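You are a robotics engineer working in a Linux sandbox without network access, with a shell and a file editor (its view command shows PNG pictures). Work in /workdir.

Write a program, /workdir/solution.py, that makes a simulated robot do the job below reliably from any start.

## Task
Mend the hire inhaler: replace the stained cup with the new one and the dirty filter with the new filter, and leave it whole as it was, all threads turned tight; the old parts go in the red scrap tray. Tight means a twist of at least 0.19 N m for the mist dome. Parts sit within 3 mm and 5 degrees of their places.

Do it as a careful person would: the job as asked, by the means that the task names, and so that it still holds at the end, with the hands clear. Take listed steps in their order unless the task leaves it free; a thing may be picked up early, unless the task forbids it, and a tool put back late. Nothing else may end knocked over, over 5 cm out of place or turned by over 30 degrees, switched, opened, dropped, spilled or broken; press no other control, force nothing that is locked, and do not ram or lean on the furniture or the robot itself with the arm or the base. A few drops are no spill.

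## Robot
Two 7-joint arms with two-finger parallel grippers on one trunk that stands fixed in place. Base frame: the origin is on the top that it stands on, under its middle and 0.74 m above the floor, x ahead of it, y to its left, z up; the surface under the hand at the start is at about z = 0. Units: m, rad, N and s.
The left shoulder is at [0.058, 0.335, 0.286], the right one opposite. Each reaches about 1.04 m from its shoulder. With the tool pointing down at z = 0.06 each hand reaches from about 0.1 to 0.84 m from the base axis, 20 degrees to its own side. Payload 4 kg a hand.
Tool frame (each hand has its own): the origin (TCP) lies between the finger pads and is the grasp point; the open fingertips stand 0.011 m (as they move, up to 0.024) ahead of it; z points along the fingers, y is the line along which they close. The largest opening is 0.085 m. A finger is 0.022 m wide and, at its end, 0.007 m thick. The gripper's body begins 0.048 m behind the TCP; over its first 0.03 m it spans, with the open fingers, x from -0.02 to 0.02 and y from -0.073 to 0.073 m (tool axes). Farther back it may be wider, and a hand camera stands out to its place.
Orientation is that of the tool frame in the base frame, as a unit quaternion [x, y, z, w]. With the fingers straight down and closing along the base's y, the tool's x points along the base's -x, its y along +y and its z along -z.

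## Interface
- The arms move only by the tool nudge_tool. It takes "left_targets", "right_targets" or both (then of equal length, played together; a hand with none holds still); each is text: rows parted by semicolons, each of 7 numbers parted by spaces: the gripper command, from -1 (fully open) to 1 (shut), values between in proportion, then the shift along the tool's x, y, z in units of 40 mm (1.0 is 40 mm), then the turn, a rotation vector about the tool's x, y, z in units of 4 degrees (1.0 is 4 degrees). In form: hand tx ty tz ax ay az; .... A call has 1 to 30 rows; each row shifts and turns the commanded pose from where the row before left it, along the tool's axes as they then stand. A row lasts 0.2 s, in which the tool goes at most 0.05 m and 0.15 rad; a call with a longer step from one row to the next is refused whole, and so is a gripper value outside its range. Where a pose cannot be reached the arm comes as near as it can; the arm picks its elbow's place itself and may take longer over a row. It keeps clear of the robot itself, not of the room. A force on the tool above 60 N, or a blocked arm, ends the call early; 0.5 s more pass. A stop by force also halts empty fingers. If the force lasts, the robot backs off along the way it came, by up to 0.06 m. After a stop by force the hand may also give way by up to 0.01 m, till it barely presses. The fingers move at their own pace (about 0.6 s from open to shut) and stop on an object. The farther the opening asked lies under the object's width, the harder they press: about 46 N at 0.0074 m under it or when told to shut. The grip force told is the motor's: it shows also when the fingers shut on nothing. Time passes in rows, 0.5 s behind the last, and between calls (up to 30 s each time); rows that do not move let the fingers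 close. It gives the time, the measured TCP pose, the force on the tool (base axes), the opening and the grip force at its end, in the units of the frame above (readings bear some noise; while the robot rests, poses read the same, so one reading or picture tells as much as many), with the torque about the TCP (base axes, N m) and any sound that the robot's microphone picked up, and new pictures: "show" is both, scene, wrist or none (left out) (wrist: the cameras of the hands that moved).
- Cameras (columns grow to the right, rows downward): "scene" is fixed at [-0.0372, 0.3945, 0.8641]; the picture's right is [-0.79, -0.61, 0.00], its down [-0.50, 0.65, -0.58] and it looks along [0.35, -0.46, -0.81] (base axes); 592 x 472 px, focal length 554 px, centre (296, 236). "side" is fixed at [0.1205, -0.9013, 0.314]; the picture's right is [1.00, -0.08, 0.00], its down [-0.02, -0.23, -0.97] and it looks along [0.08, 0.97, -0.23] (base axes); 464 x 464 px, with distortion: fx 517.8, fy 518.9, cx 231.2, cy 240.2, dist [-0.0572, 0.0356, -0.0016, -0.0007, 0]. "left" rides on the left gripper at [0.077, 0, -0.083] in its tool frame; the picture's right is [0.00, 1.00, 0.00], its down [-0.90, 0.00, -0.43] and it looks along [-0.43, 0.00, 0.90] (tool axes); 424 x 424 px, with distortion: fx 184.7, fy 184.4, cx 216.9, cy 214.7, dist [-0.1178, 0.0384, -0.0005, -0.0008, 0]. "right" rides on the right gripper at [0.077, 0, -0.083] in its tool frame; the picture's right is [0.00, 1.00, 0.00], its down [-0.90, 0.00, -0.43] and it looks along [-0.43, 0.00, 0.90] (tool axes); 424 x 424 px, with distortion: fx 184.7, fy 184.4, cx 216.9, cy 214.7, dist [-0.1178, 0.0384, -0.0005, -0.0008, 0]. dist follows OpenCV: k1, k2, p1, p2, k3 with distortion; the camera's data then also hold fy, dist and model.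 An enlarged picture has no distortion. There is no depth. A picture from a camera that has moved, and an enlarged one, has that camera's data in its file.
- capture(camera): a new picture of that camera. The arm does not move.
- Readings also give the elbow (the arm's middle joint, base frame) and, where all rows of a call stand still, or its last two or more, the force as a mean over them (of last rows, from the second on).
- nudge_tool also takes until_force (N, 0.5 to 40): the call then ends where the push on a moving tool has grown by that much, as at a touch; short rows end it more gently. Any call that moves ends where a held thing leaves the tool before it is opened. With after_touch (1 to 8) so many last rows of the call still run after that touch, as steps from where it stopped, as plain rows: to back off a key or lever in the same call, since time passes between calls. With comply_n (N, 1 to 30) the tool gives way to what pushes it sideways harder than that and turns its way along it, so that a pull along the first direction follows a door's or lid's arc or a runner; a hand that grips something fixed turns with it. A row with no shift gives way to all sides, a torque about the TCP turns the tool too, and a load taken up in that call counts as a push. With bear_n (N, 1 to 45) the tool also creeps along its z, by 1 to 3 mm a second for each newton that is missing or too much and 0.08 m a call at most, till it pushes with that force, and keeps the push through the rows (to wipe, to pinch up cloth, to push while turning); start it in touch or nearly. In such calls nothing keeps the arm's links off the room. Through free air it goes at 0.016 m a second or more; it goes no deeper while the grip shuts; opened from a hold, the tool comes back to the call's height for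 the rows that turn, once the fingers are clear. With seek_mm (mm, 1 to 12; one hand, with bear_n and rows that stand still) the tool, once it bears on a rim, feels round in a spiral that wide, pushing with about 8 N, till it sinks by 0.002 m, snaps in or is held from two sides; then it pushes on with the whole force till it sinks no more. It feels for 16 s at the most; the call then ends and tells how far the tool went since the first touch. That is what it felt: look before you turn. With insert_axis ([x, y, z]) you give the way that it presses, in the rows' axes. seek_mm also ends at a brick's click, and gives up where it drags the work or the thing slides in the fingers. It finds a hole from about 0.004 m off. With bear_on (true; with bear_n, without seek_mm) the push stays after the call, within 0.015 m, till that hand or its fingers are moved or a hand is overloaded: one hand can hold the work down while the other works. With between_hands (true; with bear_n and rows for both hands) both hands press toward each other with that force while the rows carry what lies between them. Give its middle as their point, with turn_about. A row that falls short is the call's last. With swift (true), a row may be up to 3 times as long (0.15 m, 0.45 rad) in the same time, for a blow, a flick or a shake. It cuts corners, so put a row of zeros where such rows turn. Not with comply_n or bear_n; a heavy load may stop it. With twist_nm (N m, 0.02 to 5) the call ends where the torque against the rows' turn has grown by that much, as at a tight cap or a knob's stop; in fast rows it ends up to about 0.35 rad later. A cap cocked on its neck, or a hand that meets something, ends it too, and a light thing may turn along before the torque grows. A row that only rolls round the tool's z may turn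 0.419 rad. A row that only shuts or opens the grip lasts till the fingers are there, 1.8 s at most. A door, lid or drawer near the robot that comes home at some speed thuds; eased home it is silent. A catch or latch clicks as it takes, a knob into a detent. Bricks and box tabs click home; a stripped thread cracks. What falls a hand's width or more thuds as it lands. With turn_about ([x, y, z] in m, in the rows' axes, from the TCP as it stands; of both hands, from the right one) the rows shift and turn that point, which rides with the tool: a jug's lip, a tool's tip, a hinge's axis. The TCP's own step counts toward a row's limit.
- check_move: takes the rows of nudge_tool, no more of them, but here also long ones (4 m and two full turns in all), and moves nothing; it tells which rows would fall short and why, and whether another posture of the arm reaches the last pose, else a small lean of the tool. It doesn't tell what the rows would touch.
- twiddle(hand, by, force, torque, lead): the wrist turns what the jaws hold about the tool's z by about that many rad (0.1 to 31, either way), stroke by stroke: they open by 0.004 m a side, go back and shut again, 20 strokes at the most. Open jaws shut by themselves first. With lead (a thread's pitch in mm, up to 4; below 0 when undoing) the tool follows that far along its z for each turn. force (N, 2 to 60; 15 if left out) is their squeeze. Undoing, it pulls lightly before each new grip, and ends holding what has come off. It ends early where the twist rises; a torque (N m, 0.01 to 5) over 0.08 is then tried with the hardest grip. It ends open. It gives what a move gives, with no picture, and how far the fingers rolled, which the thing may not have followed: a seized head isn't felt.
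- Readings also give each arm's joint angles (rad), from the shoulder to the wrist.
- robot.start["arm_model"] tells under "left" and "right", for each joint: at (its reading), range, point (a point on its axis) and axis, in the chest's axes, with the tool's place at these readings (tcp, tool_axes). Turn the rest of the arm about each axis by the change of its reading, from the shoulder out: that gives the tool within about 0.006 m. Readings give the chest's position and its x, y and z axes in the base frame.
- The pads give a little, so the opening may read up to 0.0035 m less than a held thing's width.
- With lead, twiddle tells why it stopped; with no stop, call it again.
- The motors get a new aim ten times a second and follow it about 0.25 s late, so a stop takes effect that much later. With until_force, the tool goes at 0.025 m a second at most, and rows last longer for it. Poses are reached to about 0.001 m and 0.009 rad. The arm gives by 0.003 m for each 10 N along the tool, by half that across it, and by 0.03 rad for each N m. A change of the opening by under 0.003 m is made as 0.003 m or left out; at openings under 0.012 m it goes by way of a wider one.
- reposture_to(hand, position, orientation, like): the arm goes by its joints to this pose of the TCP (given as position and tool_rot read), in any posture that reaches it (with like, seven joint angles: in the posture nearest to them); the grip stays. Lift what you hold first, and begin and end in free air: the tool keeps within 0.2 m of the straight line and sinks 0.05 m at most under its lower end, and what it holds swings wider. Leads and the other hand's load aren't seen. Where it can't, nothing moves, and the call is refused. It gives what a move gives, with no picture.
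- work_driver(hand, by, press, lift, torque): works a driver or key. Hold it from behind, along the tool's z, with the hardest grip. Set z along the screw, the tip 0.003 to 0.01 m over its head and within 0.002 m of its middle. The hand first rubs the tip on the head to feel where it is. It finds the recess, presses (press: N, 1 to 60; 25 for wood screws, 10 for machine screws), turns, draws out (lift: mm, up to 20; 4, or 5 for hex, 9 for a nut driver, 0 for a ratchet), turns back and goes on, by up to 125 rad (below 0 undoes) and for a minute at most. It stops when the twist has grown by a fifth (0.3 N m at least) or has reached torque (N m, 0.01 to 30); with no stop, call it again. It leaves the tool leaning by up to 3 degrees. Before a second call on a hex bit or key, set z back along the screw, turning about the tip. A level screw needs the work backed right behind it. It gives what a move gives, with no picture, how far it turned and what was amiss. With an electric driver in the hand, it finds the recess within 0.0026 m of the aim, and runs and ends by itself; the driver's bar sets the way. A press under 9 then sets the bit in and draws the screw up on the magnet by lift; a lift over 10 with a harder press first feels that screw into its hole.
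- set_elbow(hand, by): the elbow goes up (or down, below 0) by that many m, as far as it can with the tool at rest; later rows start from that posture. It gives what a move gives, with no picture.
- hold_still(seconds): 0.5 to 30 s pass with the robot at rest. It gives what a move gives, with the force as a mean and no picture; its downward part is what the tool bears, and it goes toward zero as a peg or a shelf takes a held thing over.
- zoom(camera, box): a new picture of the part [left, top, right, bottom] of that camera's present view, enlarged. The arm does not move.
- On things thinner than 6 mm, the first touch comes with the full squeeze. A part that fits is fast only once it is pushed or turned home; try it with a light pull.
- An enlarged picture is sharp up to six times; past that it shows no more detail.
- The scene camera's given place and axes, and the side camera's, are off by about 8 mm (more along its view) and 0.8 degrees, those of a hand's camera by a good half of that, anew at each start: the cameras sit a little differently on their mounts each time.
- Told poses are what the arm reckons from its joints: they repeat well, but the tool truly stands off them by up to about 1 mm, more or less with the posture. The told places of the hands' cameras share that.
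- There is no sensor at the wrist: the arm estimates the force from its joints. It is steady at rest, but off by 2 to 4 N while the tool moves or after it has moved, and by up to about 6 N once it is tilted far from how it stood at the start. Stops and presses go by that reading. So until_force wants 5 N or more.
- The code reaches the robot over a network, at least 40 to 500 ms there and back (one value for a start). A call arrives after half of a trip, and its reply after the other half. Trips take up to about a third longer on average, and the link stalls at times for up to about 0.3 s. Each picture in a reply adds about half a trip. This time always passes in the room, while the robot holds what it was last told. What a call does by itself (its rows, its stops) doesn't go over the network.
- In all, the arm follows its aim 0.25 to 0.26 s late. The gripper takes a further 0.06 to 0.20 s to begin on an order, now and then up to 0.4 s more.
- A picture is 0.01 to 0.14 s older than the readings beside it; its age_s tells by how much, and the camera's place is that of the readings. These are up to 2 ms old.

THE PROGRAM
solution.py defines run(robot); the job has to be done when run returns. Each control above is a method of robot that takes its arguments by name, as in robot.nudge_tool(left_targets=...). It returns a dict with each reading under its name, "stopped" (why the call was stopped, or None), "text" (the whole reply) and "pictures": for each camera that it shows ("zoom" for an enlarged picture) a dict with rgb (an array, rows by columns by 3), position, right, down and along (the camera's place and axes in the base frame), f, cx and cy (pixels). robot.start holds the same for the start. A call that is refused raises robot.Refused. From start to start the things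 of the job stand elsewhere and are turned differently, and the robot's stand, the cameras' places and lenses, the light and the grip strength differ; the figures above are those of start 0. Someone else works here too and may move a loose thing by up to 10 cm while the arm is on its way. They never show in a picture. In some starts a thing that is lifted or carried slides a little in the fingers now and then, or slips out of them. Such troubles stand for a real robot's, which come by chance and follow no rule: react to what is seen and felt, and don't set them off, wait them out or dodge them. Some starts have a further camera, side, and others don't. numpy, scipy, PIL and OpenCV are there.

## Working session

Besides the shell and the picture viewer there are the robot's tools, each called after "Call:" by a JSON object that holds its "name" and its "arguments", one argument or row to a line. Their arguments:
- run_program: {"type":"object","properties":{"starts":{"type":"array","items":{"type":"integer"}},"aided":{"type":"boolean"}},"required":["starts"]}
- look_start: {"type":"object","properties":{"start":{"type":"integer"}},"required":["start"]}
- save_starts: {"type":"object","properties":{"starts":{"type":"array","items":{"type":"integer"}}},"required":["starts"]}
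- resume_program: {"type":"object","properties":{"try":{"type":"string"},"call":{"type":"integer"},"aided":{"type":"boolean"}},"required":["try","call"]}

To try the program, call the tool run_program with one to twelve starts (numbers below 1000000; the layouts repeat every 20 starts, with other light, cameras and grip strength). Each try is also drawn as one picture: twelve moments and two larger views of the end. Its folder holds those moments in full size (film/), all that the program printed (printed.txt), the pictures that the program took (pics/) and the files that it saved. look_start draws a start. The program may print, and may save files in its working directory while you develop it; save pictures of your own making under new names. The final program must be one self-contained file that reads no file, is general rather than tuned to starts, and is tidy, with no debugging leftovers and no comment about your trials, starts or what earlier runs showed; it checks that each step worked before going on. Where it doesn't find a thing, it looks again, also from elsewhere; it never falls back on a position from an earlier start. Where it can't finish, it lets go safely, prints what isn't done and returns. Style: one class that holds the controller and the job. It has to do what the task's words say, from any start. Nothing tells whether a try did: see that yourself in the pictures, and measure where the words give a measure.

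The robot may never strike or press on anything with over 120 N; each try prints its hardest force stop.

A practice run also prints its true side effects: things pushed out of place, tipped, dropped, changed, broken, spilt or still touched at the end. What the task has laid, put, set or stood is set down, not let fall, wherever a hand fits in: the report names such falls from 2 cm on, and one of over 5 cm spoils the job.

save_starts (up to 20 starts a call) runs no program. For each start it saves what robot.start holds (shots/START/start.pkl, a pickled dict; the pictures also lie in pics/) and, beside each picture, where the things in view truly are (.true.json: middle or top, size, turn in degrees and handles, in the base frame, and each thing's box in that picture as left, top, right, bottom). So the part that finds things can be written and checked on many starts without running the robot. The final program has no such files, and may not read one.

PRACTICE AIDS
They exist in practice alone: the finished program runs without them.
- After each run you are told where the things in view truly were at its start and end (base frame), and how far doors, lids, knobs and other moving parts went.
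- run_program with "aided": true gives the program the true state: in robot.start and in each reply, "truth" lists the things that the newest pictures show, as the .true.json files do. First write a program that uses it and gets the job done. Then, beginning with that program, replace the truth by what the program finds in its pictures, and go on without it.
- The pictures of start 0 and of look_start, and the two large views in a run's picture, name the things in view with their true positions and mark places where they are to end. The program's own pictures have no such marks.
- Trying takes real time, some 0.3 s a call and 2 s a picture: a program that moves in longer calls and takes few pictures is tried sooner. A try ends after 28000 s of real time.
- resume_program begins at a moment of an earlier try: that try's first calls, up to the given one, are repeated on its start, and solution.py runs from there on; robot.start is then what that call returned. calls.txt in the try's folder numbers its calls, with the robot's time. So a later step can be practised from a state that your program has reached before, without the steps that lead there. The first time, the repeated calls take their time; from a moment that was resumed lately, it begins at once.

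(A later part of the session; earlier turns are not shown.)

```bash
cd /workdir && cat src/f_job.py
```

```text
    # ---- Handling parts ----

    def free_spots(self, hand, near):
        """Places on the bare table with room round them, well apart, the handiest first."""
        xs, ys = pairs(np.arange(0.08, 0.56, 0.02), np.arange(-0.36, 0.37, 0.02))
        spots = np.column_stack([xs, ys, 0 * xs])
        room = elbow_up(hand, spots + 0.03 * UP, tool_axes(bearing_of(hand, spots), 0.0)).room
        space = np.min([self.gap(hand, spots + 0.02 * UP, ("other arm", "table")), self.gap(hand, spots + 0.15 * UP, ("other arm",)) - 0.02], axis=0)
        cost = length(spots - near) + 10 * np.maximum(0.085 - space, 0) + 2 * np.maximum(0.25 - room, 0)
        chosen = []
        for index in cost.argsort():
            if space[index] > 0.05 and all(length(spots[index] - spot) > 0.05 for spot in chosen):
                chosen.append(spots[index])
        return chosen[:20]

    def tray_spots(self, hand, name):
        """Places on the tray's floor that keep clear of its walls and of what lies in it."""
        alongs, acrosses = pairs([-0.025, 0.025, -0.042, 0.042], [0, -0.02, 0.02])
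        spots = to_base(self.tray, np.column_stack([alongs, acrosses, 0 * alongs + TRAY_FLOOR]))
        return spots[self.gap(hand, spots + 0.01 * UP, (name, "other arm", "table")) > BUILD[name].height / 2 + 0.006]

    def best_placing(self, hand, load, spots, erect=True, ignore=()):
        """The handiest pose for resting a load on one of some spots: upright, or else lying so that the next grip can right it."""
        best = Record(cost=np.inf, axes=None)
        for rank, spot in enumerate(spots):
            if 0.2 * rank < best.cost:
                tcps, axes = placings(load, spot)
                costs = 0.2 * rank + self.awkwardness(hand, tcps, axes, roomy(load.width), (load.name, *ignore))
                x, y, rise = (axes @ load.axis).T
                if erect and rise.min() < 0.9:
                    next_axes = tool_axes(np.arctan2(-y, -x), -0.85)
                    next_costs = self.awkwardness(hand, 0 * tcps + spot + 0.03 * UP, next_axes, roomy(girth(load.name)), (load.name,))
                    costs += 20 * (1 - (abs(rise) if load.name in FILTERS else rise)) + (abs(rise) < 0.5) * np.minimum(next_costs, 10)
                if costs.min() < best.cost:
                    best = Record(cost=costs.min(), spot=spot, tcp=tcps[costs.argmin()], axes=axes[costs.argmin()])
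        return best

    def best_grip(self, name, kinds, placing):
        """The handiest hand and pose for taking a part, given how it could then be placed."""
        part, options = self.parts[name], []
        for kind in kinds(part):
            for hand in HANDS:
                costs = kind.costs + 0.4 * self.resting(hand) + self.awkwardness(
                    hand, kind.tcps, kind.axes, roomy(kind.width), (name, "seats") if name in self.seated else (name,))
                options += [Record(cost=cost, hand=hand, axes=axes, offset=tcp - part.foot, width=kind.width)
                            for cost, tcp, axes in zip(costs, kind.tcps, kind.axes) if cost < np.inf]
        best, tried = Record(cost=np.inf), set()
        for grip in sorted(options, key=lambda grip: grip.cost):
            load = in_tool(part, part.foot + grip.offset, grip.axes, grip.width)
            hold = (grip.hand, *load.axis.round(1))
            if grip.cost < best.cost and hold not in tried:
                tried.add(hold)
                grip.cost += placing(grip.hand, load).cost
                best = grip if grip.cost < best.cost else best
        return best

    def aim_at(self, name, choose):
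        """Looks closely at a part from the pose that `choose` picks, till it lies as that pose assumes."""
        for _ in range(4):
            assumed, grip = self.parts[name], choose()
            if grip.cost == np.inf:
                self.coax(name)
                raise RuntimeError(f"neither hand could get at the {name}")
            self.withdraw(OTHER[grip.hand])
            self.asked[grip.hand] = roomy(grip.width)
            part = self.examine(grip.hand, name, grip.axes)
            if not part:
                break
            if name in self.seated:
                self.align(BUILD[name].seat, part.foot)
                self.parts[name] = part
            if length(part.foot - assumed.foot) < 0.006 and length(part.axis - assumed.axis) < 0.1:
                return grip
        raise RuntimeError(f"the {name} is not where it was")

    def escapes(self, part):
        """Shifts on its level that bring a loose part into freer space, with their costs, the best first."""
        yaws, spans = pairs(YAWS, [0.025, 0.07])
        shifts, spot = spans[:, None] * heading(yaws), middle(part)
        ways = np.linspace(0, shifts, 5)[:, :, None] + load_balls(part)[:, :3]
        free = self.gap(HANDS[0], ways, (part.name, "table", "other arm")).min(-1)
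        pinch = free[0] - free.min(0)
        costs = 600 * np.maximum(0.03 - free[-1], 0) + 2000 * pinch + 20 * spans
        possible = (pinch < 0.006) & (self.level(spot + 1.3 * shifts) == self.level(spot))
        return [(costs[index], shifts[index]) for index in costs.argsort() if possible[index]]

    def best_push(self, part):
        """The handiest hand, pose and stroke for pushing a loose part free with shut fingers."""
        spot, best = self.beneath(middle(part)), Record(cost=np.inf)
        for (cost, shift), run_up, hand in product(self.escapes(part), (0.022, 0.06), HANDS):
            if cost > best.cost:
                break
            behind = ((load_balls(part)[:, :3] - spot) @ unit(shift)).min() - run_up
            kind = grip_poses(spot + behind * unit(shift) + 0.004 * UP, 0.0, YAWS[::2], np.radians(np.arange(-60.0, 61.0, 15.0)))
            costs, stroke = cost + self.awkwardness(hand, kind.tcps, kind.axes, 0.0), shift + run_up * unit(shift)
            for tcps in np.linspace(kind.tcps, kind.tcps + stroke, 6)[1:]:
                free = self.clearance(hand, tcps, kind.axes, hand_balls(0.0), (part.name, "other arm"))
                costs[(free < 0.002) | (elbow_up(hand, tcps, kind.axes).room < 0)] = np.inf
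            if costs.min() < best.cost:
                best = Record(cost=costs.min(), hand=hand, tcp=kind.tcps[costs.argmin()], axes=kind.axes[costs.argmin()], stroke=stroke)
        return best

    def coax(self, name):
        """Pushes a loose part that the jaws can't get round into the open."""
        part, push = self.parts[name], self.best_push(self.parts[name])
        if push.cost == np.inf or name in self.seated:
            return self.lose(part)
        self.withdraw(OTHER[push.hand])
        self.set_jaws(push.hand, 0.0)
        self.travel(push.hand, push.tcp + 0.045 * UP, push.axes)
        self.lose(part)
        if self.lower(push.hand, push.tcp[2], 6) < 0.004:
            self.move(push.hand, push.tcp + push.stroke, step=0.004, until_force=8)
            self.move(push.hand, push.tcp)
        self.rise(push.hand, 0.045, 0.01)

    def grasp(self, name, grip):
        hand, seen, build = grip.hand, self.parts[name], BUILD[name]
        hover = np.append((seen.foot + grip.offset)[:2], load_balls(seen)[:, 2].max() + 0.031)
        self.travel(hand, hover + 0.015 * UP, grip.axes)
        self.move(hand, hover, grip.axes)
        part = self.recognise(self.picture(hand, [seen.foot, top_of(seen)], build.radius + 0.015), name, 0.003, 0.38)
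        if not part:
            raise RuntimeError(f"the {name} is not where it was")
        part.foot = (part.foot + seen.foot) / 2
        tcp = part.foot + grip.offset
        self.move(hand, np.append(tcp[:2], hover[2] - 0.002))
        if self.lower(hand, tcp[2]) < 0.004:
            self.set_jaws(hand, max(grip.width - build.squeeze, 0.0))
        if not self.holds(hand, grip.width):
            self.lose(part)
            raise RuntimeError(f"the fingers didn't get round the {name}")
        self.held[hand] = in_tool(self.parts.pop(name), self.tcp(hand), self.axes(hand), grip.width)
        self.seated -= self.fallen & {name}
        self.fallen.discard(name)

    def lift(self, hand):
        """Raises a grasped part just clear of what it stood on, and on the inhaler clear of what it may cover."""
        part = in_room(self.held[hand], self.tcp(hand), self.axes(hand))
        self.seated.discard(part.name)
        sunk = max(BUILD[DOME].mouth - load_balls(part)[:, 2].min(), 0) * (self.level(part.foot) == BODY_TOP)
        self.rise(hand, sunk + 0.012, 0.005)

    def release(self, hand):
        load, self.held[hand] = self.held[hand], None
        part = in_room(load, self.tcp(hand), self.axes(hand))
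        if part.name in self.seated:
            part = standing(part.name, self.seat_of(part.name))
        else:
            part = resting_on(part.name, self.beneath((part.foot + top_of(part)) / 2), part.axis)
        self.note(part)
        self.set_jaws(hand, roomy(load.width))
        self.rise(hand, load_balls(part)[:, 2].max() + 0.042 - self.tcp(hand)[2], 0.012)

    def set_down(self, hand, placing):
        if placing.cost == np.inf:
            raise RuntimeError(f"there is no room to set the {self.held[hand].name} down")
        self.travel(hand, placing.tcp + 0.04 * UP, placing.axes)
        self.move(hand, placing.tcp + 0.032 * UP, placing.axes)
        if self.lower(hand, placing.tcp[2] - 0.006, 6) > 0.019:
            raise RuntimeError(f"something is in the way of the {self.held[hand].name}")
        self.release(hand)

    def park(self, hand):
        """Stands what the hand holds on a bare place of the table."""
        spots = self.free_spots(hand, self.tcp(hand))
        placing = self.best_placing(hand, self.held[hand], spots)
        while placing.cost < np.inf and not self.is_bare(hand, placing):
            spots = [spot for spot in spots if length(spot - placing.spot) > 0.05]
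            placing = self.best_placing(hand, self.held[hand], spots)
        self.set_down(hand, placing)

    def stand_free(self, name):
        """Moves a part that is hard to get at into the open, and turns it toward upright if it has fallen."""
        spots = {hand: self.free_spots(hand, self.parts[name].foot) for hand in HANDS}
        grip = self.aim_at(name, lambda: self.best_grip(name, other_grips, lambda hand, load: self.best_placing(hand, load, spots[hand])))
        self.grasp(name, grip)
        self.lift(grip.hand)
        self.park(grip.hand)

    def seat_placing(self, hand, load):
        covered = {DOME: NEW_CUP, CAP: NEW_FILTER}.get(load.name)
        return self.best_placing(hand, load, [self.seat_of(load.name)], ignore=("seats", covered))

    def take_for_seat(self, name):
        """Picks a part up in such a way that it can go into its seat, and tells with which hand."""
        def choose():
            return self.best_grip(name, usual_grips, self.seat_placing)

        for _ in range(4):
            if upright(self.find(name)) and choose().cost < np.inf:
                grip = self.aim_at(name, choose)
                self.grasp(name, grip)
                return grip.hand
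            self.stand_free(name)
        raise RuntimeError(f"the {name} can't be stood upright")

    def insert(self, hand):
        """Lowers the held part into its seat."""
        name = self.held[hand].name
        build = BUILD[name]
        for miss in ((0, 0), (0, 0), (0.0015, 0), (-0.0015, 0), (0, 0.0015), (0, -0.0015)):
            axes = self.seat_placing(hand, self.held[hand]).axes
            if axes is None:
                raise RuntimeError(f"the hand can't bring the {name} to its seat")
            self.measure_seat(hand, build.seat, axes)
            self.measure_load(hand)
            mouth = self.seat_of(name) - axes @ self.held[hand].foot + axes[:, :2] @ miss + (build.mouth - build.sits) * UP
            self.travel(hand, mouth + 0.012 * UP, axes)
            for above in (0.007, 0.003):
                self.move(hand, mouth + above * UP, axes)
            self.measure_load(hand)
            if self.lower(hand, build.sits - axes[2] @ self.held[hand].foot - 0.001, 9) < build.proud + 0.001:
                self.seated.add(name)
                return
            self.rise(hand, mouth[2] + 0.014 - self.tcp(hand)[2], 0.005)
        raise RuntimeError(f"the {name} doesn't go into its seat")

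    # ---- The dome's thread ----

    def free_rolls(self, hand, tcp):
        """The widest range of yaws through which the upright hand can roll about the dome."""
        yaws = bearing_of(hand, tcp) + np.linspace(-2.65, 2.65, 54)
        costs = self.awkwardness(hand, np.tile(tcp, (len(yaws), 1)), tool_axes(yaws, 0.0), roomy(girth(DOME)), (DOME, OLD_CUP, NEW_CUP, "seats"))
        runs, count = ndimage.label(costs < np.inf)
        if not count:
            return np.zeros(2)
        return yaws[runs == np.bincount(runs)[1:].argmax() + 1][[0, -1]]

    def yaw(self, hand):
        bearing = bearing_of(hand, self.tcp(hand))
        return bearing + wrap(yaw_and_lean(self.axes(hand))[0] - bearing)

    def roll(self, hand, by, step, climb=0.0, **options):
        """Rolls the hand about its own axis, anticlockwise as seen from above."""
        tcp, axes = self.aim[hand]
        count = int(abs(by) / step) + 1
        shares = np.arange(1, count + 1)[:, None] / count
        turned = axes @ Rotation.from_rotvec(-by * shares * UP).as_matrix()
        return self.follow(hand, tcp - climb * shares * axes[:, 2], turned, **options)

    def screw(self, hand, by, step, **options):
        """Turns the dome, taking a new grip where the wrist runs out. Tells whether it went the whole way."""
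        first, last = self.free_rolls(hand, self.tcp(hand))[::int(np.sign(by))]
        if abs(last - first) < 0.5:
            raise RuntimeError("the hand has no room to turn the dome")
        while abs(by) > 0.02:
            if (last - self.yaw(hand)) * np.sign(by) < min(abs(by), 0.3):
                self.regrip(hand, first)
            stroke = np.sign(by) * min(abs(by), abs(last - self.yaw(hand)))
            if not self.roll(hand, stroke, step, stroke * THREAD_LEAD, **options):
                return False
            by -= stroke
        return True

    def regrip(self, hand, yaw):
        """Lets the dome go, rolls back with the palm well clear of the mouthpiece, and takes it again."""
        load, self.held[hand] = self.held[hand], None
        self.relax(hand)
        self.set_jaws(hand, roomy(girth(DOME)))
        self.rise(hand, 0.009)
        self.roll(hand, yaw - self.yaw(hand), 0.35)
        tcp = self.seat_of(DOME) + DOME_GRIP + 0.003 * UP
        for above in (0.007, 0.004):
            self.move(hand, tcp + above * UP, tool_axes(yaw, 0.0))
        self.lower(hand, tcp[2])
        self.set_jaws(hand, 0.0)
        self.held[hand] = load

    def relax(self, hand):
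        """Takes off the push that is left after bearing down."""
        push = self.force(hand)[2]
        if push > 5:
            self.move(hand, self.aim[hand][0] + push * GIVE * UP, step=0.002)
            self.reckon(hand)

    def dome_grip(self):
        tcp, best = self.parts[DOME].foot + DOME_GRIP, Record(cost=np.inf)
        for hand in HANDS:
            first, last = self.free_rolls(hand, tcp)
            room = elbow_up(hand, tcp, tool_axes((first + last) / 2, 0.0)).room
            cost = 5.3 - (last - first) + 3 * max(0.3 - room, 0) + 0.4 * self.resting(hand)
            if last - first > 0.5 and cost < best.cost:
                best = Record(cost=cost, hand=hand, axes=tool_axes(first, 0.0), offset=DOME_GRIP, width=girth(DOME))
        return best

    def take_dome_off(self):
        self.find(DOME)
        if DOME not in self.seated:
            return self.clear_away(DOME)
        grip = self.aim_at(DOME, self.dome_grip)
        hand = grip.hand
        self.grasp(DOME, grip)
        self.stay(hand, 4, bear_n=12)
        self.screw(hand, 0.5, 0.05, bear_n=12)
        self.relax(hand)
        for stroke in (THREAD_ANGLE + 0.6, 1.5, 3.0):
            self.screw(hand, stroke, 0.25)
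            if self.comes_off(hand, 7):
                self.lift(hand)
                return self.park(hand)
        raise RuntimeError("the mist dome doesn't come off its thread")

    def put_dome_on(self):
        hand = self.take_for_seat(DOME)
        idle = self.twist(hand)
        if DOME not in self.seated:
            self.lift(hand)
            self.insert(hand)
            self.stay(hand, 4, bear_n=8)
            self.screw(hand, 1.0 - THREAD_ANGLE, 0.2, bear_n=10, twist_nm=0.7)
        self.screw(hand, -THREAD_ANGLE, 0.04, bear_n=12, twist_nm=0.6)
        for _ in range(5):
            self.roll(hand, -0.02, 0.011, bear_n=12)
            twist = self.twist(hand)
            if twist > idle + 3 * TIGHT:
                break
        self.relax(hand)
        self.release(hand)
        twist -= max(idle, self.twist(hand))
        print(f"The mist dome took a twist of {twist:.2f} N m.")
        if twist < 2 * TIGHT:
            raise RuntimeError("the mist dome isn't tight")
        self.check_seated(hand, DOME)

    # ---- The filter cap's push fit ----

    def pulling_poses(self):
        """Poses that lean apart: the hand on the cap's side grips the cap, the other presses the inhaler down."""
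        cap, outward = self.parts[CAP], heading(np.float64(self.inhaler.yaw))
        hand = "left" if outward[1] > 0 else "right"
        kind, = usual_grips(cap)
        tcps, axes = kind.tcps, kind.axes
        costs = self.awkwardness(hand, tcps, axes, roomy(kind.width), (CAP, "seats", "inhaler"))
        press_axes = tool_axes(*pairs(YAWS, np.radians(np.arange(-35.0, 36.0, 5.0))))
        press_axes = press_axes[press_axes[:, :, 2] @ outward > 0.25]
        press_tcps = self.pressing_place(press_axes)
        press_costs = self.awkwardness(OTHER[hand], press_tcps, press_axes, 0.0, ("inhaler",))
        balls, press_balls = hand_balls(kind.width), hand_balls(0.0)
        pressing = carried(press_balls, press_tcps, press_axes)
        best = Record(cost=np.inf)
        for index in np.flatnonzero((costs < np.inf) & (axes[:, :, 2] @ outward < -0.05)):
            pulling = tcps[index] + balls[:, :3] @ axes[index].T
            apart = (length(pressing[:, :, None] - pulling) - press_balls[:, 3:] - balls[:, 3]).min((1, 2))
            both = np.where(apart > 0.006, costs[index] + press_costs + 200 * np.maximum(0.014 - apart, 0), np.inf)
            if both.min() < best.cost:
                best = Record(cost=both.min(), hand=hand, axes=axes[index], offset=tcps[index] - cap.foot, width=kind.width,
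                              press_axes=press_axes[both.argmin()])
        return best

    def pressing_place(self, axes):
        return to_base(self.inhaler, HOLD_AT) + 0.005 * UP - tip_reach(0.0) * axes[..., 2]

    def take_cap_off(self):
        self.find(CAP)
        if CAP not in self.seated:
            return self.clear_away(CAP)
        grip = self.aim_at(CAP, self.pulling_poses)
        hand, helper = grip.hand, OTHER[grip.hand]
        self.grasp(CAP, grip)
        press = self.pressing_place(grip.press_axes)
        aside = press + 0.06 * UP - 0.06 * heading(np.float64(self.inhaler.yaw))
        self.set_jaws(helper, 0.0)
        self.travel(helper, aside, grip.press_axes)
        try:
            if not self.move(helper, press + 0.025 * UP, grip.press_axes) or abs(self.lower(helper, press[2] - 0.008) - 0.008) > 0.006:
                raise RuntimeError("the second hand doesn't get to the inhaler's top")
            self.stay(helper, 6, bear_n=35, bear_on=True, insert_axis=(-UP @ self.axes(helper)).tolist())
            if not self.comes_off(hand, 50):
                raise RuntimeError("the filter cap doesn't come off")
            self.lift(hand)
        finally:
            self.rise(helper, 0.035, 0.01)
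            self.reckon(helper)
            self.move(helper, aside, grip.press_axes)
            self.withdraw(helper)
        self.park(hand)

    def put_cap_on(self):
        hand = self.take_for_seat(CAP)
        if CAP not in self.seated:
            self.lift(hand)
            self.insert(hand)
        self.release(hand)
        axes = tool_axes(self.yaw(hand), 0.0)
        top = self.seat_of(CAP) + (BUILD[CAP].height + tip_reach(0.0)) * UP
        self.set_jaws(hand, 0.0)
        self.move(hand, top + 0.01 * UP, axes)
        self.lower(hand, top[2] - 0.003)
        for force in (30, 45):
            self.stay(hand, 8, bear_n=force)
            if self.sounds[-1:] == ["snap"]:
                break
        self.relax(hand)
        self.rise(hand, 0.02)
        self.check_seated(hand, CAP)
        if self.sounds[-1:] != ["snap"]:
            raise RuntimeError("the filter cap hasn't snapped home")

    # ---- The job ----

    def clear_away(self, name):
        """Moves a part that has fallen on the inhaler or into the tray out of the way."""
        if self.level(middle(self.parts[name])) > 0:
            self.stand_free(name)

    def in_tray(self, part):
        return self.level(middle(part)) == TRAY_FLOOR and load_balls(part)[:, 2].min() < 2 * TRAY_HALF[2] - 0.006

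    def scrap(self, name):
        def placing(hand, load):
            return self.best_placing(hand, load, self.tray_spots(hand, name), erect=False)

        def choose():
            return self.best_grip(name, usual_grips if name in self.seated else other_grips, placing)

        if self.in_tray(self.find(name)) and (name not in self.fallen or choose().cost == np.inf):
            return
        grip = self.aim_at(name, choose)
        hand = grip.hand
        self.grasp(name, grip)
        self.lift(hand)
        self.measure_tray(hand, tool_axes(bearing_of(hand, self.tray.at), 0.0))
        self.set_down(hand, placing(hand, self.held[hand]))
        if not self.examine(hand, name, self.aim[hand][1]) or not self.in_tray(self.parts[name]):
            raise RuntimeError(f"the {name} is not where it was set down")

    def check_scrap(self, name):
        """Makes sure that an old part still lies in the tray."""
        if name in self.parts:
            hand = self.handiest(self.tray.at)
            self.measure_tray(hand, tool_axes(bearing_of(hand, self.tray.at), 0.0))
            self.examine(hand, name, self.aim[hand][1])
        self.scrap(name)

    def install(self, name):
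        self.find(name)
        if name not in self.seated - self.fallen:
            hand = self.take_for_seat(name)
            self.lift(hand)
            self.insert(hand)
            self.release(hand)
            self.check_seated(hand, name)

    def check_seated(self, hand, name):
        expected = self.parts[name]
        part = self.examine(hand, name, self.aim[hand][1])
        if not part or length(part.foot - self.seat_of(name)) > 0.003:
            self.lose(expected)
            raise RuntimeError(f"the {name} isn't seen in its place")

    def let_go(self):
        """Leaves a part that is in its seat there, stands any other on the table, and frees the hands."""
        for hand in HANDS:
            load = self.held[hand]
            if load and load.name in self.seated:
                self.relax(hand)
                self.release(hand)
                continue
            if self.touching[hand] and not load:
                self.set_jaws(hand, min(self.opening(hand) + 0.008, WIDEST))
            if self.tcp(hand)[2] < 0.13:
                self.rise(hand, 0.04, 0.01)
            if load:
                self.park(hand)

    def unload(self):
        """Sets what a hand still holds down right below it."""
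        for hand in HANDS:
            if self.held[hand]:
                self.lower(hand, 0.0, 6)
                self.release(hand)

    def attempt(self, step, times, remedies=()):
        for _ in range(times):
            try:
                step()
                return True
            except RuntimeError as trouble:
                print(f"Trouble: {trouble}.")
                any(self.attempt(remedy, 3) for remedy in remedies)
        return False

    def mend(self):
        steps = [("finding the inhaler, the tray and the new parts", self.survey),
                 ("taking the mist dome off", self.take_dome_off),
                 ("putting the stained cup in the tray", lambda: self.scrap(OLD_CUP)),
                 ("taking the filter cap off", self.take_cap_off),
                 ("fitting the new cup", lambda: self.install(NEW_CUP)),
                 ("screwing the mist dome on", self.put_dome_on),
                 ("putting the dirty filter in the tray", lambda: self.scrap(OLD_FILTER)),
                 ("fitting the new filter", lambda: self.install(NEW_FILTER)),
                 ("pressing the filter cap on", self.put_cap_on),
                 ("a last look at the dirty filter", lambda: self.check_scrap(OLD_FILTER)),
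                 ("a last look at the stained cup", lambda: self.check_scrap(OLD_CUP))]
        while steps and self.attempt(steps[0][1], 8, (self.let_go, self.unload)):
            steps.pop(0)
        for hand in HANDS:
            self.attempt(lambda: self.withdraw(hand), 2)
        print("Not done: " + "; ".join(words for words, _ in steps) + "." if steps else "The inhaler is mended.")
```

```bash
cd /workdir && cat src/a_geometry.py src/b_parts.py
```

```text
import re
from itertools import product
from types import SimpleNamespace as Record

import cv2
import numpy as np
from scipy import ndimage
from scipy.optimize import least_squares
from scipy.spatial.transform import Rotation

HANDS = ("left", "right")
OTHER = {"left": "right", "right": "left"}
SIDE = {"left": 1.0, "right": -1.0}
UP = np.array([0.0, 0.0, 1.0])

# The robot's build.
SHOULDER = {hand: np.array([0.06, 0.33 * SIDE[hand], 0.286]) for hand in HANDS}
UPPER_ARM, FOREARM, WRIST_TO_TCP = 0.421, 0.314, 0.3095
WIDEST = 0.085
CAMERA_AT = np.array([0.077, 0.0, -0.083])
GIVE = 0.0003

# Changes of stance by which a route may leave its start or come to its end: plain lifts, then a spread of others.
DETOURS = np.vstack([np.outer([0, 0.02, 0.04, 0.06, 0.09, 0.12, 0.16, 0.2, 0.25], [0, 0, 0, 0, 1]),
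                     np.random.default_rng(0).uniform([-0.15, -0.4, -0.6, -0.25, 0], [0.15, 0.4, 0.6, 0.25, 0.25], (70, 5))
                     * np.linspace([0.3, 0.3, 0, 0, 1], 1, 70)])

# The inhaler's build. Its own x axis runs from the dome to the filter cap.
BODY_HALF = np.array([0.105, 0.065, 0.025])
BODY_TOP = 0.05
HOLD_AT = np.array([0.018, 0.005, BODY_TOP])
THREAD_LEAD, THREAD_ANGLE, TIGHT = 0.003 / (2 * np.pi), 3 * np.pi, 0.19
DOME_GRIP = np.array([0.0, 0.0, 0.041])
TRAY_HALF = np.array([0.075, 0.055, 0.014])
TRAY_FLOOR = 0.004
LEAFLET_HALF, LEAFLET_DEPTH = np.array([0.21, 0.15]), 0.193
LEAFLET_LEAN = np.radians(28.0)
CLUTTER_TOP = 0.265


def wrap(angle):
    return (angle + np.pi) % (2 * np.pi) - np.pi


def length(vectors):
    return np.linalg.norm(vectors, axis=-1)


def unit(vectors):
    return vectors / np.maximum(length(vectors), 1e-9)[..., None]


def dot(a, b):
    return np.sum(a * b, axis=-1)


def pairs(first, second):
    return [values.ravel() for values in np.meshgrid(first, second)]


def heading(yaw):
    return np.stack([np.cos(yaw), np.sin(yaw), np.zeros_like(yaw)], -1)


def to_local(frame, points):
    return (points - frame.at) @ Rotation.from_euler("z", frame.yaw).as_matrix()


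def to_base(frame, points):
    return frame.at + points @ Rotation.from_euler("z", frame.yaw).as_matrix().T


def tool_axes(yaw, lean):
    """Tool axes (as columns) with the camera on the side `yaw` and the wrist leaning to that side."""
    yaw, lean = np.broadcast_arrays(np.asarray(yaw, float), np.asarray(lean, float))
    sin, cos = np.sin(lean)[..., None], np.cos(lean)[..., None]
    x, z = cos * heading(yaw) - sin * UP, -sin * heading(yaw) - cos * UP
    return np.stack([x, np.cross(z, x), z], -1)


def yaw_and_lean(axes):
    yaw = np.arctan2(axes[0, 1], -axes[1, 1])
    return yaw, np.arctan2(-axes[:, 2] @ heading(yaw), -axes[2, 2])


def bearing_of(hand, point):
    return np.arctan2(point[..., 1] - SHOULDER[hand][1], point[..., 0] - SHOULDER[hand][0])


def rest_pose(hand):
    bearing = np.float64(0.55 * SIDE[hand])
    return SHOULDER[hand] * [1, 1, 0] + 0.42 * heading(bearing) + 0.34 * UP, tool_axes(bearing, 0.0)


def stance_of(hand, tcp, axes):
    """A pose as the wrist's distance and bearing from the shoulder, the hand's roll and lean, and the TCP's height."""
    wrist, (yaw, lean) = tcp - WRIST_TO_TCP * axes[:, 2], yaw_and_lean(axes)
    bearing = bearing_of(hand, wrist)
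    return np.array([length((wrist - SHOULDER[hand])[:2]), bearing, wrap(yaw - bearing), lean, tcp[2]])


def pose_of(hand, stances):
    out, bearing, roll, lean, height = np.moveaxis(stances, -1, 0)
    axes = tool_axes(bearing + roll, lean)
    tcps = SHOULDER[hand] + out[..., None] * heading(bearing) + WRIST_TO_TCP * axes[..., 2]
    tcps[..., 2] = height
    return tcps, axes


def tip_reach(opening):
    """How far the fingertips stand ahead of the TCP."""
    return np.interp(opening, [0.0, 0.017, 0.035, 0.055, 0.07, WIDEST], [0.024, 0.0243, 0.0232, 0.0202, 0.0164, 0.011])


def hand_balls(opening):
    """The hand as balls in the tool frame: rows of x, y, z and radius."""
    half, tip = opening / 2, tip_reach(opening)
    balls = [(0, 0, z, 0.042) for z in (-0.125, -0.15, -0.175, -0.2, -0.225)]
    balls += [(0, 0, z, 0.056) for z in (-0.27, -0.31)]
    balls += [(0.081, 0, -0.1, 0.022), (0.052, 0, -0.118, 0.014), (-0.042, 0, -0.095, 0.021), (-0.042, 0, -0.11, 0.021)]
    balls += [(0.06, y, -0.152, 0.021) for y in (-0.03, 0, 0.03)]
    balls += [(0, 0, -0.066, 0.018)]
    for side in (-1, 1):
        balls += [(0, side * 0.026, -0.08, 0.02), (0, side * (0.008 + half / 2), (tip - 0.115) / 2, 0.006)]
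        balls += [(x, side * (half + 0.0035), tip - 0.0035, 0.0035) for x in (-0.008, 0, 0.008)]
        balls += [(x, side * (half + 0.007), tip - back, 0.007) for x in (-0.005, 0.005) for back in (0.012, 0.022, 0.032)]
        low, high = np.array([half + 0.024, tip - 0.051]), np.array([0.054 + 0.25 * half, -0.062 - 0.6 * half])
        for y, z in ((half + 0.01, tip - 0.045), low, (low + high) / 2, high):
            balls += [(x, side * y, z, 0.01) for x in (-0.009, 0.009)]
    return np.array(balls)


def swept_balls(opening):
    """The space that the fingertips pass through as they shut from that opening."""
    return np.array([(0, y / 2, tip_reach(abs(y)) - 0.009, 0.011) for y in np.linspace(-0.8, 0.8, 7) * opening])


def carried(balls, tcps, axes):
    """Where the middles of some balls are in each of many tool poses."""
    return tcps[:, None] + np.einsum("nij,bj->nbi", axes, balls[:, :3])


def elbow_up(hand, tcp, axes):
    """The arm's posture with the elbow on top, for one pose or many, and how much room its joints have left."""
    wrist = tcp - WRIST_TO_TCP * axes[..., 2]
    span = wrist - SHOULDER[hand]
    reach = np.clip(length(span), 0.12, UPPER_ARM + FOREARM - 1e-4)
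    bearing = np.arctan2(span[..., 1], span[..., 0])
    shoulder = np.arctan2(length(span[..., :2]), span[..., 2]) - np.arccos(
        (UPPER_ARM ** 2 + reach ** 2 - FOREARM ** 2) / (2 * UPPER_ARM * reach))
    bend = np.arccos((reach ** 2 - UPPER_ARM ** 2 - FOREARM ** 2) / (2 * UPPER_ARM * FOREARM))
    out, across = heading(bearing), heading(bearing + np.pi / 2)
    elbow = SHOULDER[hand] + UPPER_ARM * (np.sin(shoulder)[..., None] * out + np.cos(shoulder)[..., None] * UP)
    forearm = unit(wrist - elbow)
    hinge = unit(np.cross(forearm, axes[..., 2]))
    twist = np.arctan2(dot(np.cross(across, hinge), forearm), dot(across, hinge))
    flex = np.arccos(np.clip(dot(forearm, axes[..., 2]), -1, 1))
    roll = np.arctan2(-dot(hinge, axes[..., 0]), -dot(hinge, axes[..., 1]))
    side = SIDE[hand]
    joints = np.stack([-side * bearing, shoulder, 0 * bend, bend, side * twist, flex, side * roll], -1)
    room = np.min([(length(span) - 0.25) * 5, (0.728 - length(span)) * 5, 1.98 - flex, (2.85 - abs(roll)) / 2,
                   (1.9 - abs(twist)) / 2, 2.4 - abs(bearing)], axis=0)
    return Record(joints=joints, room=room, flex=flex, elbow=elbow, wrist=wrist)


def box_gap(points, half):
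    beyond = np.abs(points) - half
    return length(np.maximum(beyond, 0)) + np.minimum(beyond.max(-1), 0)


def cylinder_gap(points, foot, axis, radius, low, high):
    along = (points - foot) @ axis
    out = length(points - foot - along[..., None] * axis)
    return box_gap(np.stack([out, along - (low + high) / 2], -1), np.array([radius, (high - low) / 2]))


def rod_gap(points, start, end, radius):
    share = np.clip((points - start) @ (end - start) / dot(end - start, end - start), 0, 1)
    return length(points - start - share[..., None] * (end - start)) - radius


def trunk_gap(points):
    """Distance to the fixed parts of the robot: the post with its plate, and the feet of the arms."""
    gaps = [cylinder_gap(points, np.zeros(3), UP, 0.048, 0, 0.09),
            box_gap(points - [-0.022, 0, 0.099], np.array([0.098, 0.028, 0.01])),
            rod_gap(points, np.array([0, 0, 0.1]), np.array([-0.24, 0, 1.0]), 0.025)]
    return np.min(gaps + [cylinder_gap(points, SHOULDER[hand], UP, 0.052, -0.3, 0.0) for hand in HANDS], axis=0)


def leaflet_gap(points):
    """Distance to the leaflet on its stand, in a frame at the middle of its lower edge."""
    side, back, up = np.moveaxis(points, -1, 0)
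    before = up * np.sin(LEAFLET_LEAN) - back * np.cos(LEAFLET_LEAN)
    profile = np.max([before, up - CLUTTER_TOP, back - LEAFLET_DEPTH], axis=0)
    beside = abs(side) - LEAFLET_HALF[0]
    return np.where(beside > 0, np.hypot(beside, np.maximum(profile, 0)), np.maximum(profile, beside))


def arm_gap(points, hand, tcp, axes, elbow):
    wrist = tcp - WRIST_TO_TCP * axes[:, 2]
    return np.min([rod_gap(points, SHOULDER[hand], elbow, 0.075), rod_gap(points, elbow, wrist, 0.07),
                   rod_gap(points, wrist, tcp - 0.07 * axes[:, 2], 0.1)], axis=0)


DOME, CAP, OLD_CUP, NEW_CUP, OLD_FILTER, NEW_FILTER, WELL, SOCKET = (
    "mist dome", "filter cap", "stained cup", "new cup", "dirty filter", "new filter", "cup's well", "filter's socket")
FILTERS = OLD_FILTER, NEW_FILTER

# The round things, measured from the foot along the axis. Solids: radius, lowest and highest level.
# Rings: radius, level, whether seen from the side, and from which end they are seen. Tips: the level of the fingertips
# in the usual grip. Stations: levels for other grips. Squeeze: how far under its width the jaws are asked to shut.
# Sits: the foot's height in its seat. Proud: how much higher it may rest there at first. Mouth: where it enters.
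# Bore: 1 or -1 if nothing but the opening at its top or its foot tells the ends apart.
CUP = dict(radius=0.018, height=0.038, solids=[(0.0177, 0, 0.038)],
           rings=[(0.0178, 0.038, 1, 1), (0.0162, 0.038, 0, 1), (0.0174, 0.0025, 1, -1)],
           tips=0.0245, stations=(0.019, 0.029, 0.009), squeeze=0.005, seat=WELL, sits=0.052, proud=0.003, mouth=0.074, bore=1)
FILTER = dict(radius=0.0085, height=0.028, solids=[(0.0085, 0, 0.028)], rings=[(0.0085, 0.028, 1, 1), (0.0085, 0, 1, -1)],
              tips=0.0145, stations=(0.015, 0.023, 0.005, 0.031, -0.003), squeeze=0.008,
              seat=SOCKET, sits=0.052, proud=0.003, mouth=0.064, bore=0)
BUILD = {
    DOME: Record(radius=0.0285, height=0.084, solids=[(0.028, 0, 0.044), (0.0129, 0.044, 0.084)],
                 rings=[(0.0144, 0.084, 1, 1), (0.0108, 0.0845, 0, 1), (0.0128, 0.045, 1, 0), (0.028, 0.016, 1, 0), (0.0285, 0.001, 1, -1)],
                 tips=0.020, stations=(0.024, 0.01, 0.066, 0.076), squeeze=WIDEST,
                 seat=WELL, sits=0.062, proud=0.008, mouth=0.09, bore=0, colour="blue"),
    CAP: Record(radius=0.017, height=0.031, solids=[(0.017, 0, 0.031)],
                rings=[(0.0168, 0.031, 1, 1), (0.0168, 0, 1, -1), (0.014, 0, 0, -1)],
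                tips=0.005, stations=(0.016, 0.025, 0.006), squeeze=WIDEST,
                seat=SOCKET, sits=0.055, proud=0.004, mouth=0.08, bore=-1, colour="blue"),
    OLD_CUP: Record(**CUP, colour="brown"), NEW_CUP: Record(**CUP, colour="green"),
    OLD_FILTER: Record(**FILTER, colour="dark"), NEW_FILTER: Record(**FILTER, colour="white"),
    WELL: Record(at=np.array([-0.045, 0.005, 0]), radius=0.03, height=0.074, solids=[(0.0298, 0.05, 0.062), (0.0245, 0.062, 0.074)],
                 rings=[(0.0298, 0.0625, 1, 1), (0.024, 0.075, 1, 1), (0.0187, 0.072, 0, 1)]),
    SOCKET: Record(at=np.array([0.06, 0.005, 0]), radius=0.019, height=0.064, solids=[(0.0188, 0.05, 0.055), (0.0135, 0.055, 0.064)],
                   rings=[(0.019, 0.055, 1, 1), (0.0135, 0.062, 1, 1), (0.012, 0.064, 1, 1), (0.0101, 0.064, 0, 1)]),
}
DOME_TILT = np.radians(106.0)
YAWS = np.radians(np.arange(-180.0, 180.0, 10.0))


def rim(axis, count):
    """Unit vectors all round an axis."""
    first = unit(np.cross(axis, [1.0, 0, 0] if abs(axis[0]) < 0.8 else [0, 1.0, 0]))
    angles = np.linspace(0, 2 * np.pi, count, endpoint=False)[:, None]
    return np.cos(angles) * first + np.sin(angles) * np.cross(axis, first)


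def middle(part):
    return part.foot + BUILD[part.name].solids[0][2] / 2 * part.axis


def top_of(part):
    return part.foot + BUILD[part.name].height * part.axis


def standing(name, foot):
    return Record(name=name, foot=foot, axis=UP)


def upright(part):
    return part.axis[2] > np.cos(0.2)


def girth(name):
    return 2 * BUILD[name].radius


def roomy(width):
    """The opening with which the jaws pass round something of that width."""
    return width + 0.013


def part_gap(points, part):
    return np.min([cylinder_gap(points, part.foot, part.axis, *solid) for solid in BUILD[part.name].solids], axis=0)


def in_tool(part, tcp, axes, width):
    """A part's pose in the tool frame, once the jaws have centred it and set it square."""
    axis = part.axis @ axes
    axis = unit(axis * ([0, 1, 0] if abs(axis[1]) > 0.7 else [1, 0, 1]))
    centre = (middle(part) - tcp) @ axes * [1, 0, 1]
    return Record(name=part.name, foot=centre - length(middle(part) - part.foot) * axis, axis=axis, width=width)


def in_room(load, tcp, axes):
    return Record(name=load.name, foot=tcp + axes @ load.foot, axis=axes @ load.axis)


def load_balls(load):
    """Points on a held part, as balls without a radius."""
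    points = [load.foot + height * load.axis + radius * rim(load.axis, 12)
              for radius, *heights in BUILD[load.name].solids for height in heights]
    return np.pad(np.vstack(points + [load.foot]), ((0, 0), (0, 1)))


def resting_on(name, points, axes):
    """A part with its centre over a point and its lowest edge level with that, in one pose or many."""
    build = BUILD[name]
    hang = np.max([radius * length(axes[..., :2]) - level * axes[..., 2] for radius, *levels in build.solids for level in levels], axis=0)
    return Record(name=name, foot=points - build.height / 2 * axes * [1, 1, 0] + hang[..., None] * UP, axis=axes)


def grip_poses(lowest, width, yaws, leans, cost=0.0, aside=0.0):
    """Tool poses in which the fingers, shut on something of that width, reach down to a point or a little aside of it."""
    yaws, leans = pairs(yaws, leans)
    axes = tool_axes(yaws, leans)
    pads = lowest + aside * heading(yaws) + (0.009 * abs(np.sin(leans)) + 0.007 * np.cos(leans))[:, None] * UP
    return Record(tcps=pads - (tip_reach(width) - 0.007) * axes[:, :, 2], axes=axes, width=width, costs=cost + 200 * abs(aside) + 0 * leans)


def yaws_along(part):
    """The hand's yaws at which the jaws close across a part's axis."""
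    return YAWS if abs(part.axis[2]) > np.cos(0.2) else np.arctan2(part.axis[1], part.axis[0]) + np.array([0, np.pi])


def usual_grips(part):
    """The kind of poses that hold an upright part by its upper end, as its seat needs."""
    leans = [0.0] if part.name == DOME else np.radians(np.arange(-15.0, 16.0, 5.0))
    return [grip_poses(part.foot + BUILD[part.name].tips * part.axis, girth(part.name), YAWS, leans)]


def other_grips(part):
    """Kinds of poses that hold a part however it lies: across its axis at several stations, or by its two ends."""
    build, leans, kinds = BUILD[part.name], np.radians(np.arange(-60.0, 61.0, 7.5)), []
    for rank, station in enumerate(build.stations):
        radius = [radius for radius, low, _ in build.solids if low <= max(station, 0)][-1]
        for depth, cost in ((min(0.011, radius - 0.002), rank), (0.005, rank + 1.5)):
            kinds.append(grip_poses(part.foot + station * part.axis - depth * UP, 2 * radius, yaws_along(part), leans, cost))
    if abs(part.axis[2]) > np.cos(0.2):
        kinds += [grip_poses(middle(part), girth(part.name), YAWS, leans, 1, aside) for aside in (-0.007, 0.007)]
    if abs(part.axis[2]) < 0.15 and part.name != DOME:
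        lowest = middle(part) - (build.radius - 0.002) * UP
        kinds += [grip_poses(lowest, build.height, yaws_along(part) + np.pi / 2, leans, 2, aside) for aside in (0, -0.007, 0.007)]
    for kind in kinds:
        balls = hand_balls(roomy(kind.width))
        kind.costs[(part_gap(carried(balls, kind.tcps, kind.axes), part) < balls[:, 3] + 0.002).any(1)] = np.inf
    return kinds


def placings(load, point):
    """Tool poses that rest a held part on a point: on its foot, its side or its head, as the wrist allows."""
    tilts = [0, DOME_TILT, -DOME_TILT] if load.name == DOME else np.pi / 2 * np.arange(4)
    leans = wrap(np.arctan2(-load.axis[0], -load.axis[2]) + np.array(tilts))
    axes = tool_axes(*pairs(YAWS, leans[abs(leans) <= max(1.1, abs(leans).min())]))
    hang = (axes[:, 2] @ load_balls(load)[:, :3].T).min(1)
    return point - (axes @ middle(load)) * [1, 1, 0] - hang[:, None] * UP, axes


def paced(tcps, axes, most=None):
    """Spaces the poses of a route anew, one for each row, with an easy start and end."""
    turns = Rotation.from_matrix(axes)
    steps = turns[:-1].inv() * turns[1:]
    clock = np.append(0, np.cumsum(np.maximum(length(np.diff(tcps, axis=0)) / 0.03, steps.magnitude() / 0.13) + 1e-6))
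    ease = min(1.0, clock[-1] / 2)
    clock = clock + np.minimum(clock, ease) + np.maximum(clock - clock[-1] + ease, 0)
    count = min(int(clock[-1]) + 1, most or np.inf)
    places = np.interp(np.linspace(0, clock[-1], count + 1)[1:], clock, np.arange(len(clock)))
    before = np.minimum(places.astype(int), len(clock) - 2)
    shares = (places - before)[:, None]
    return (tcps[before] + shares * (tcps[before + 1] - tcps[before]),
            (turns[before] * Rotation.from_rotvec(shares * steps[before].as_rotvec())).as_matrix())
```

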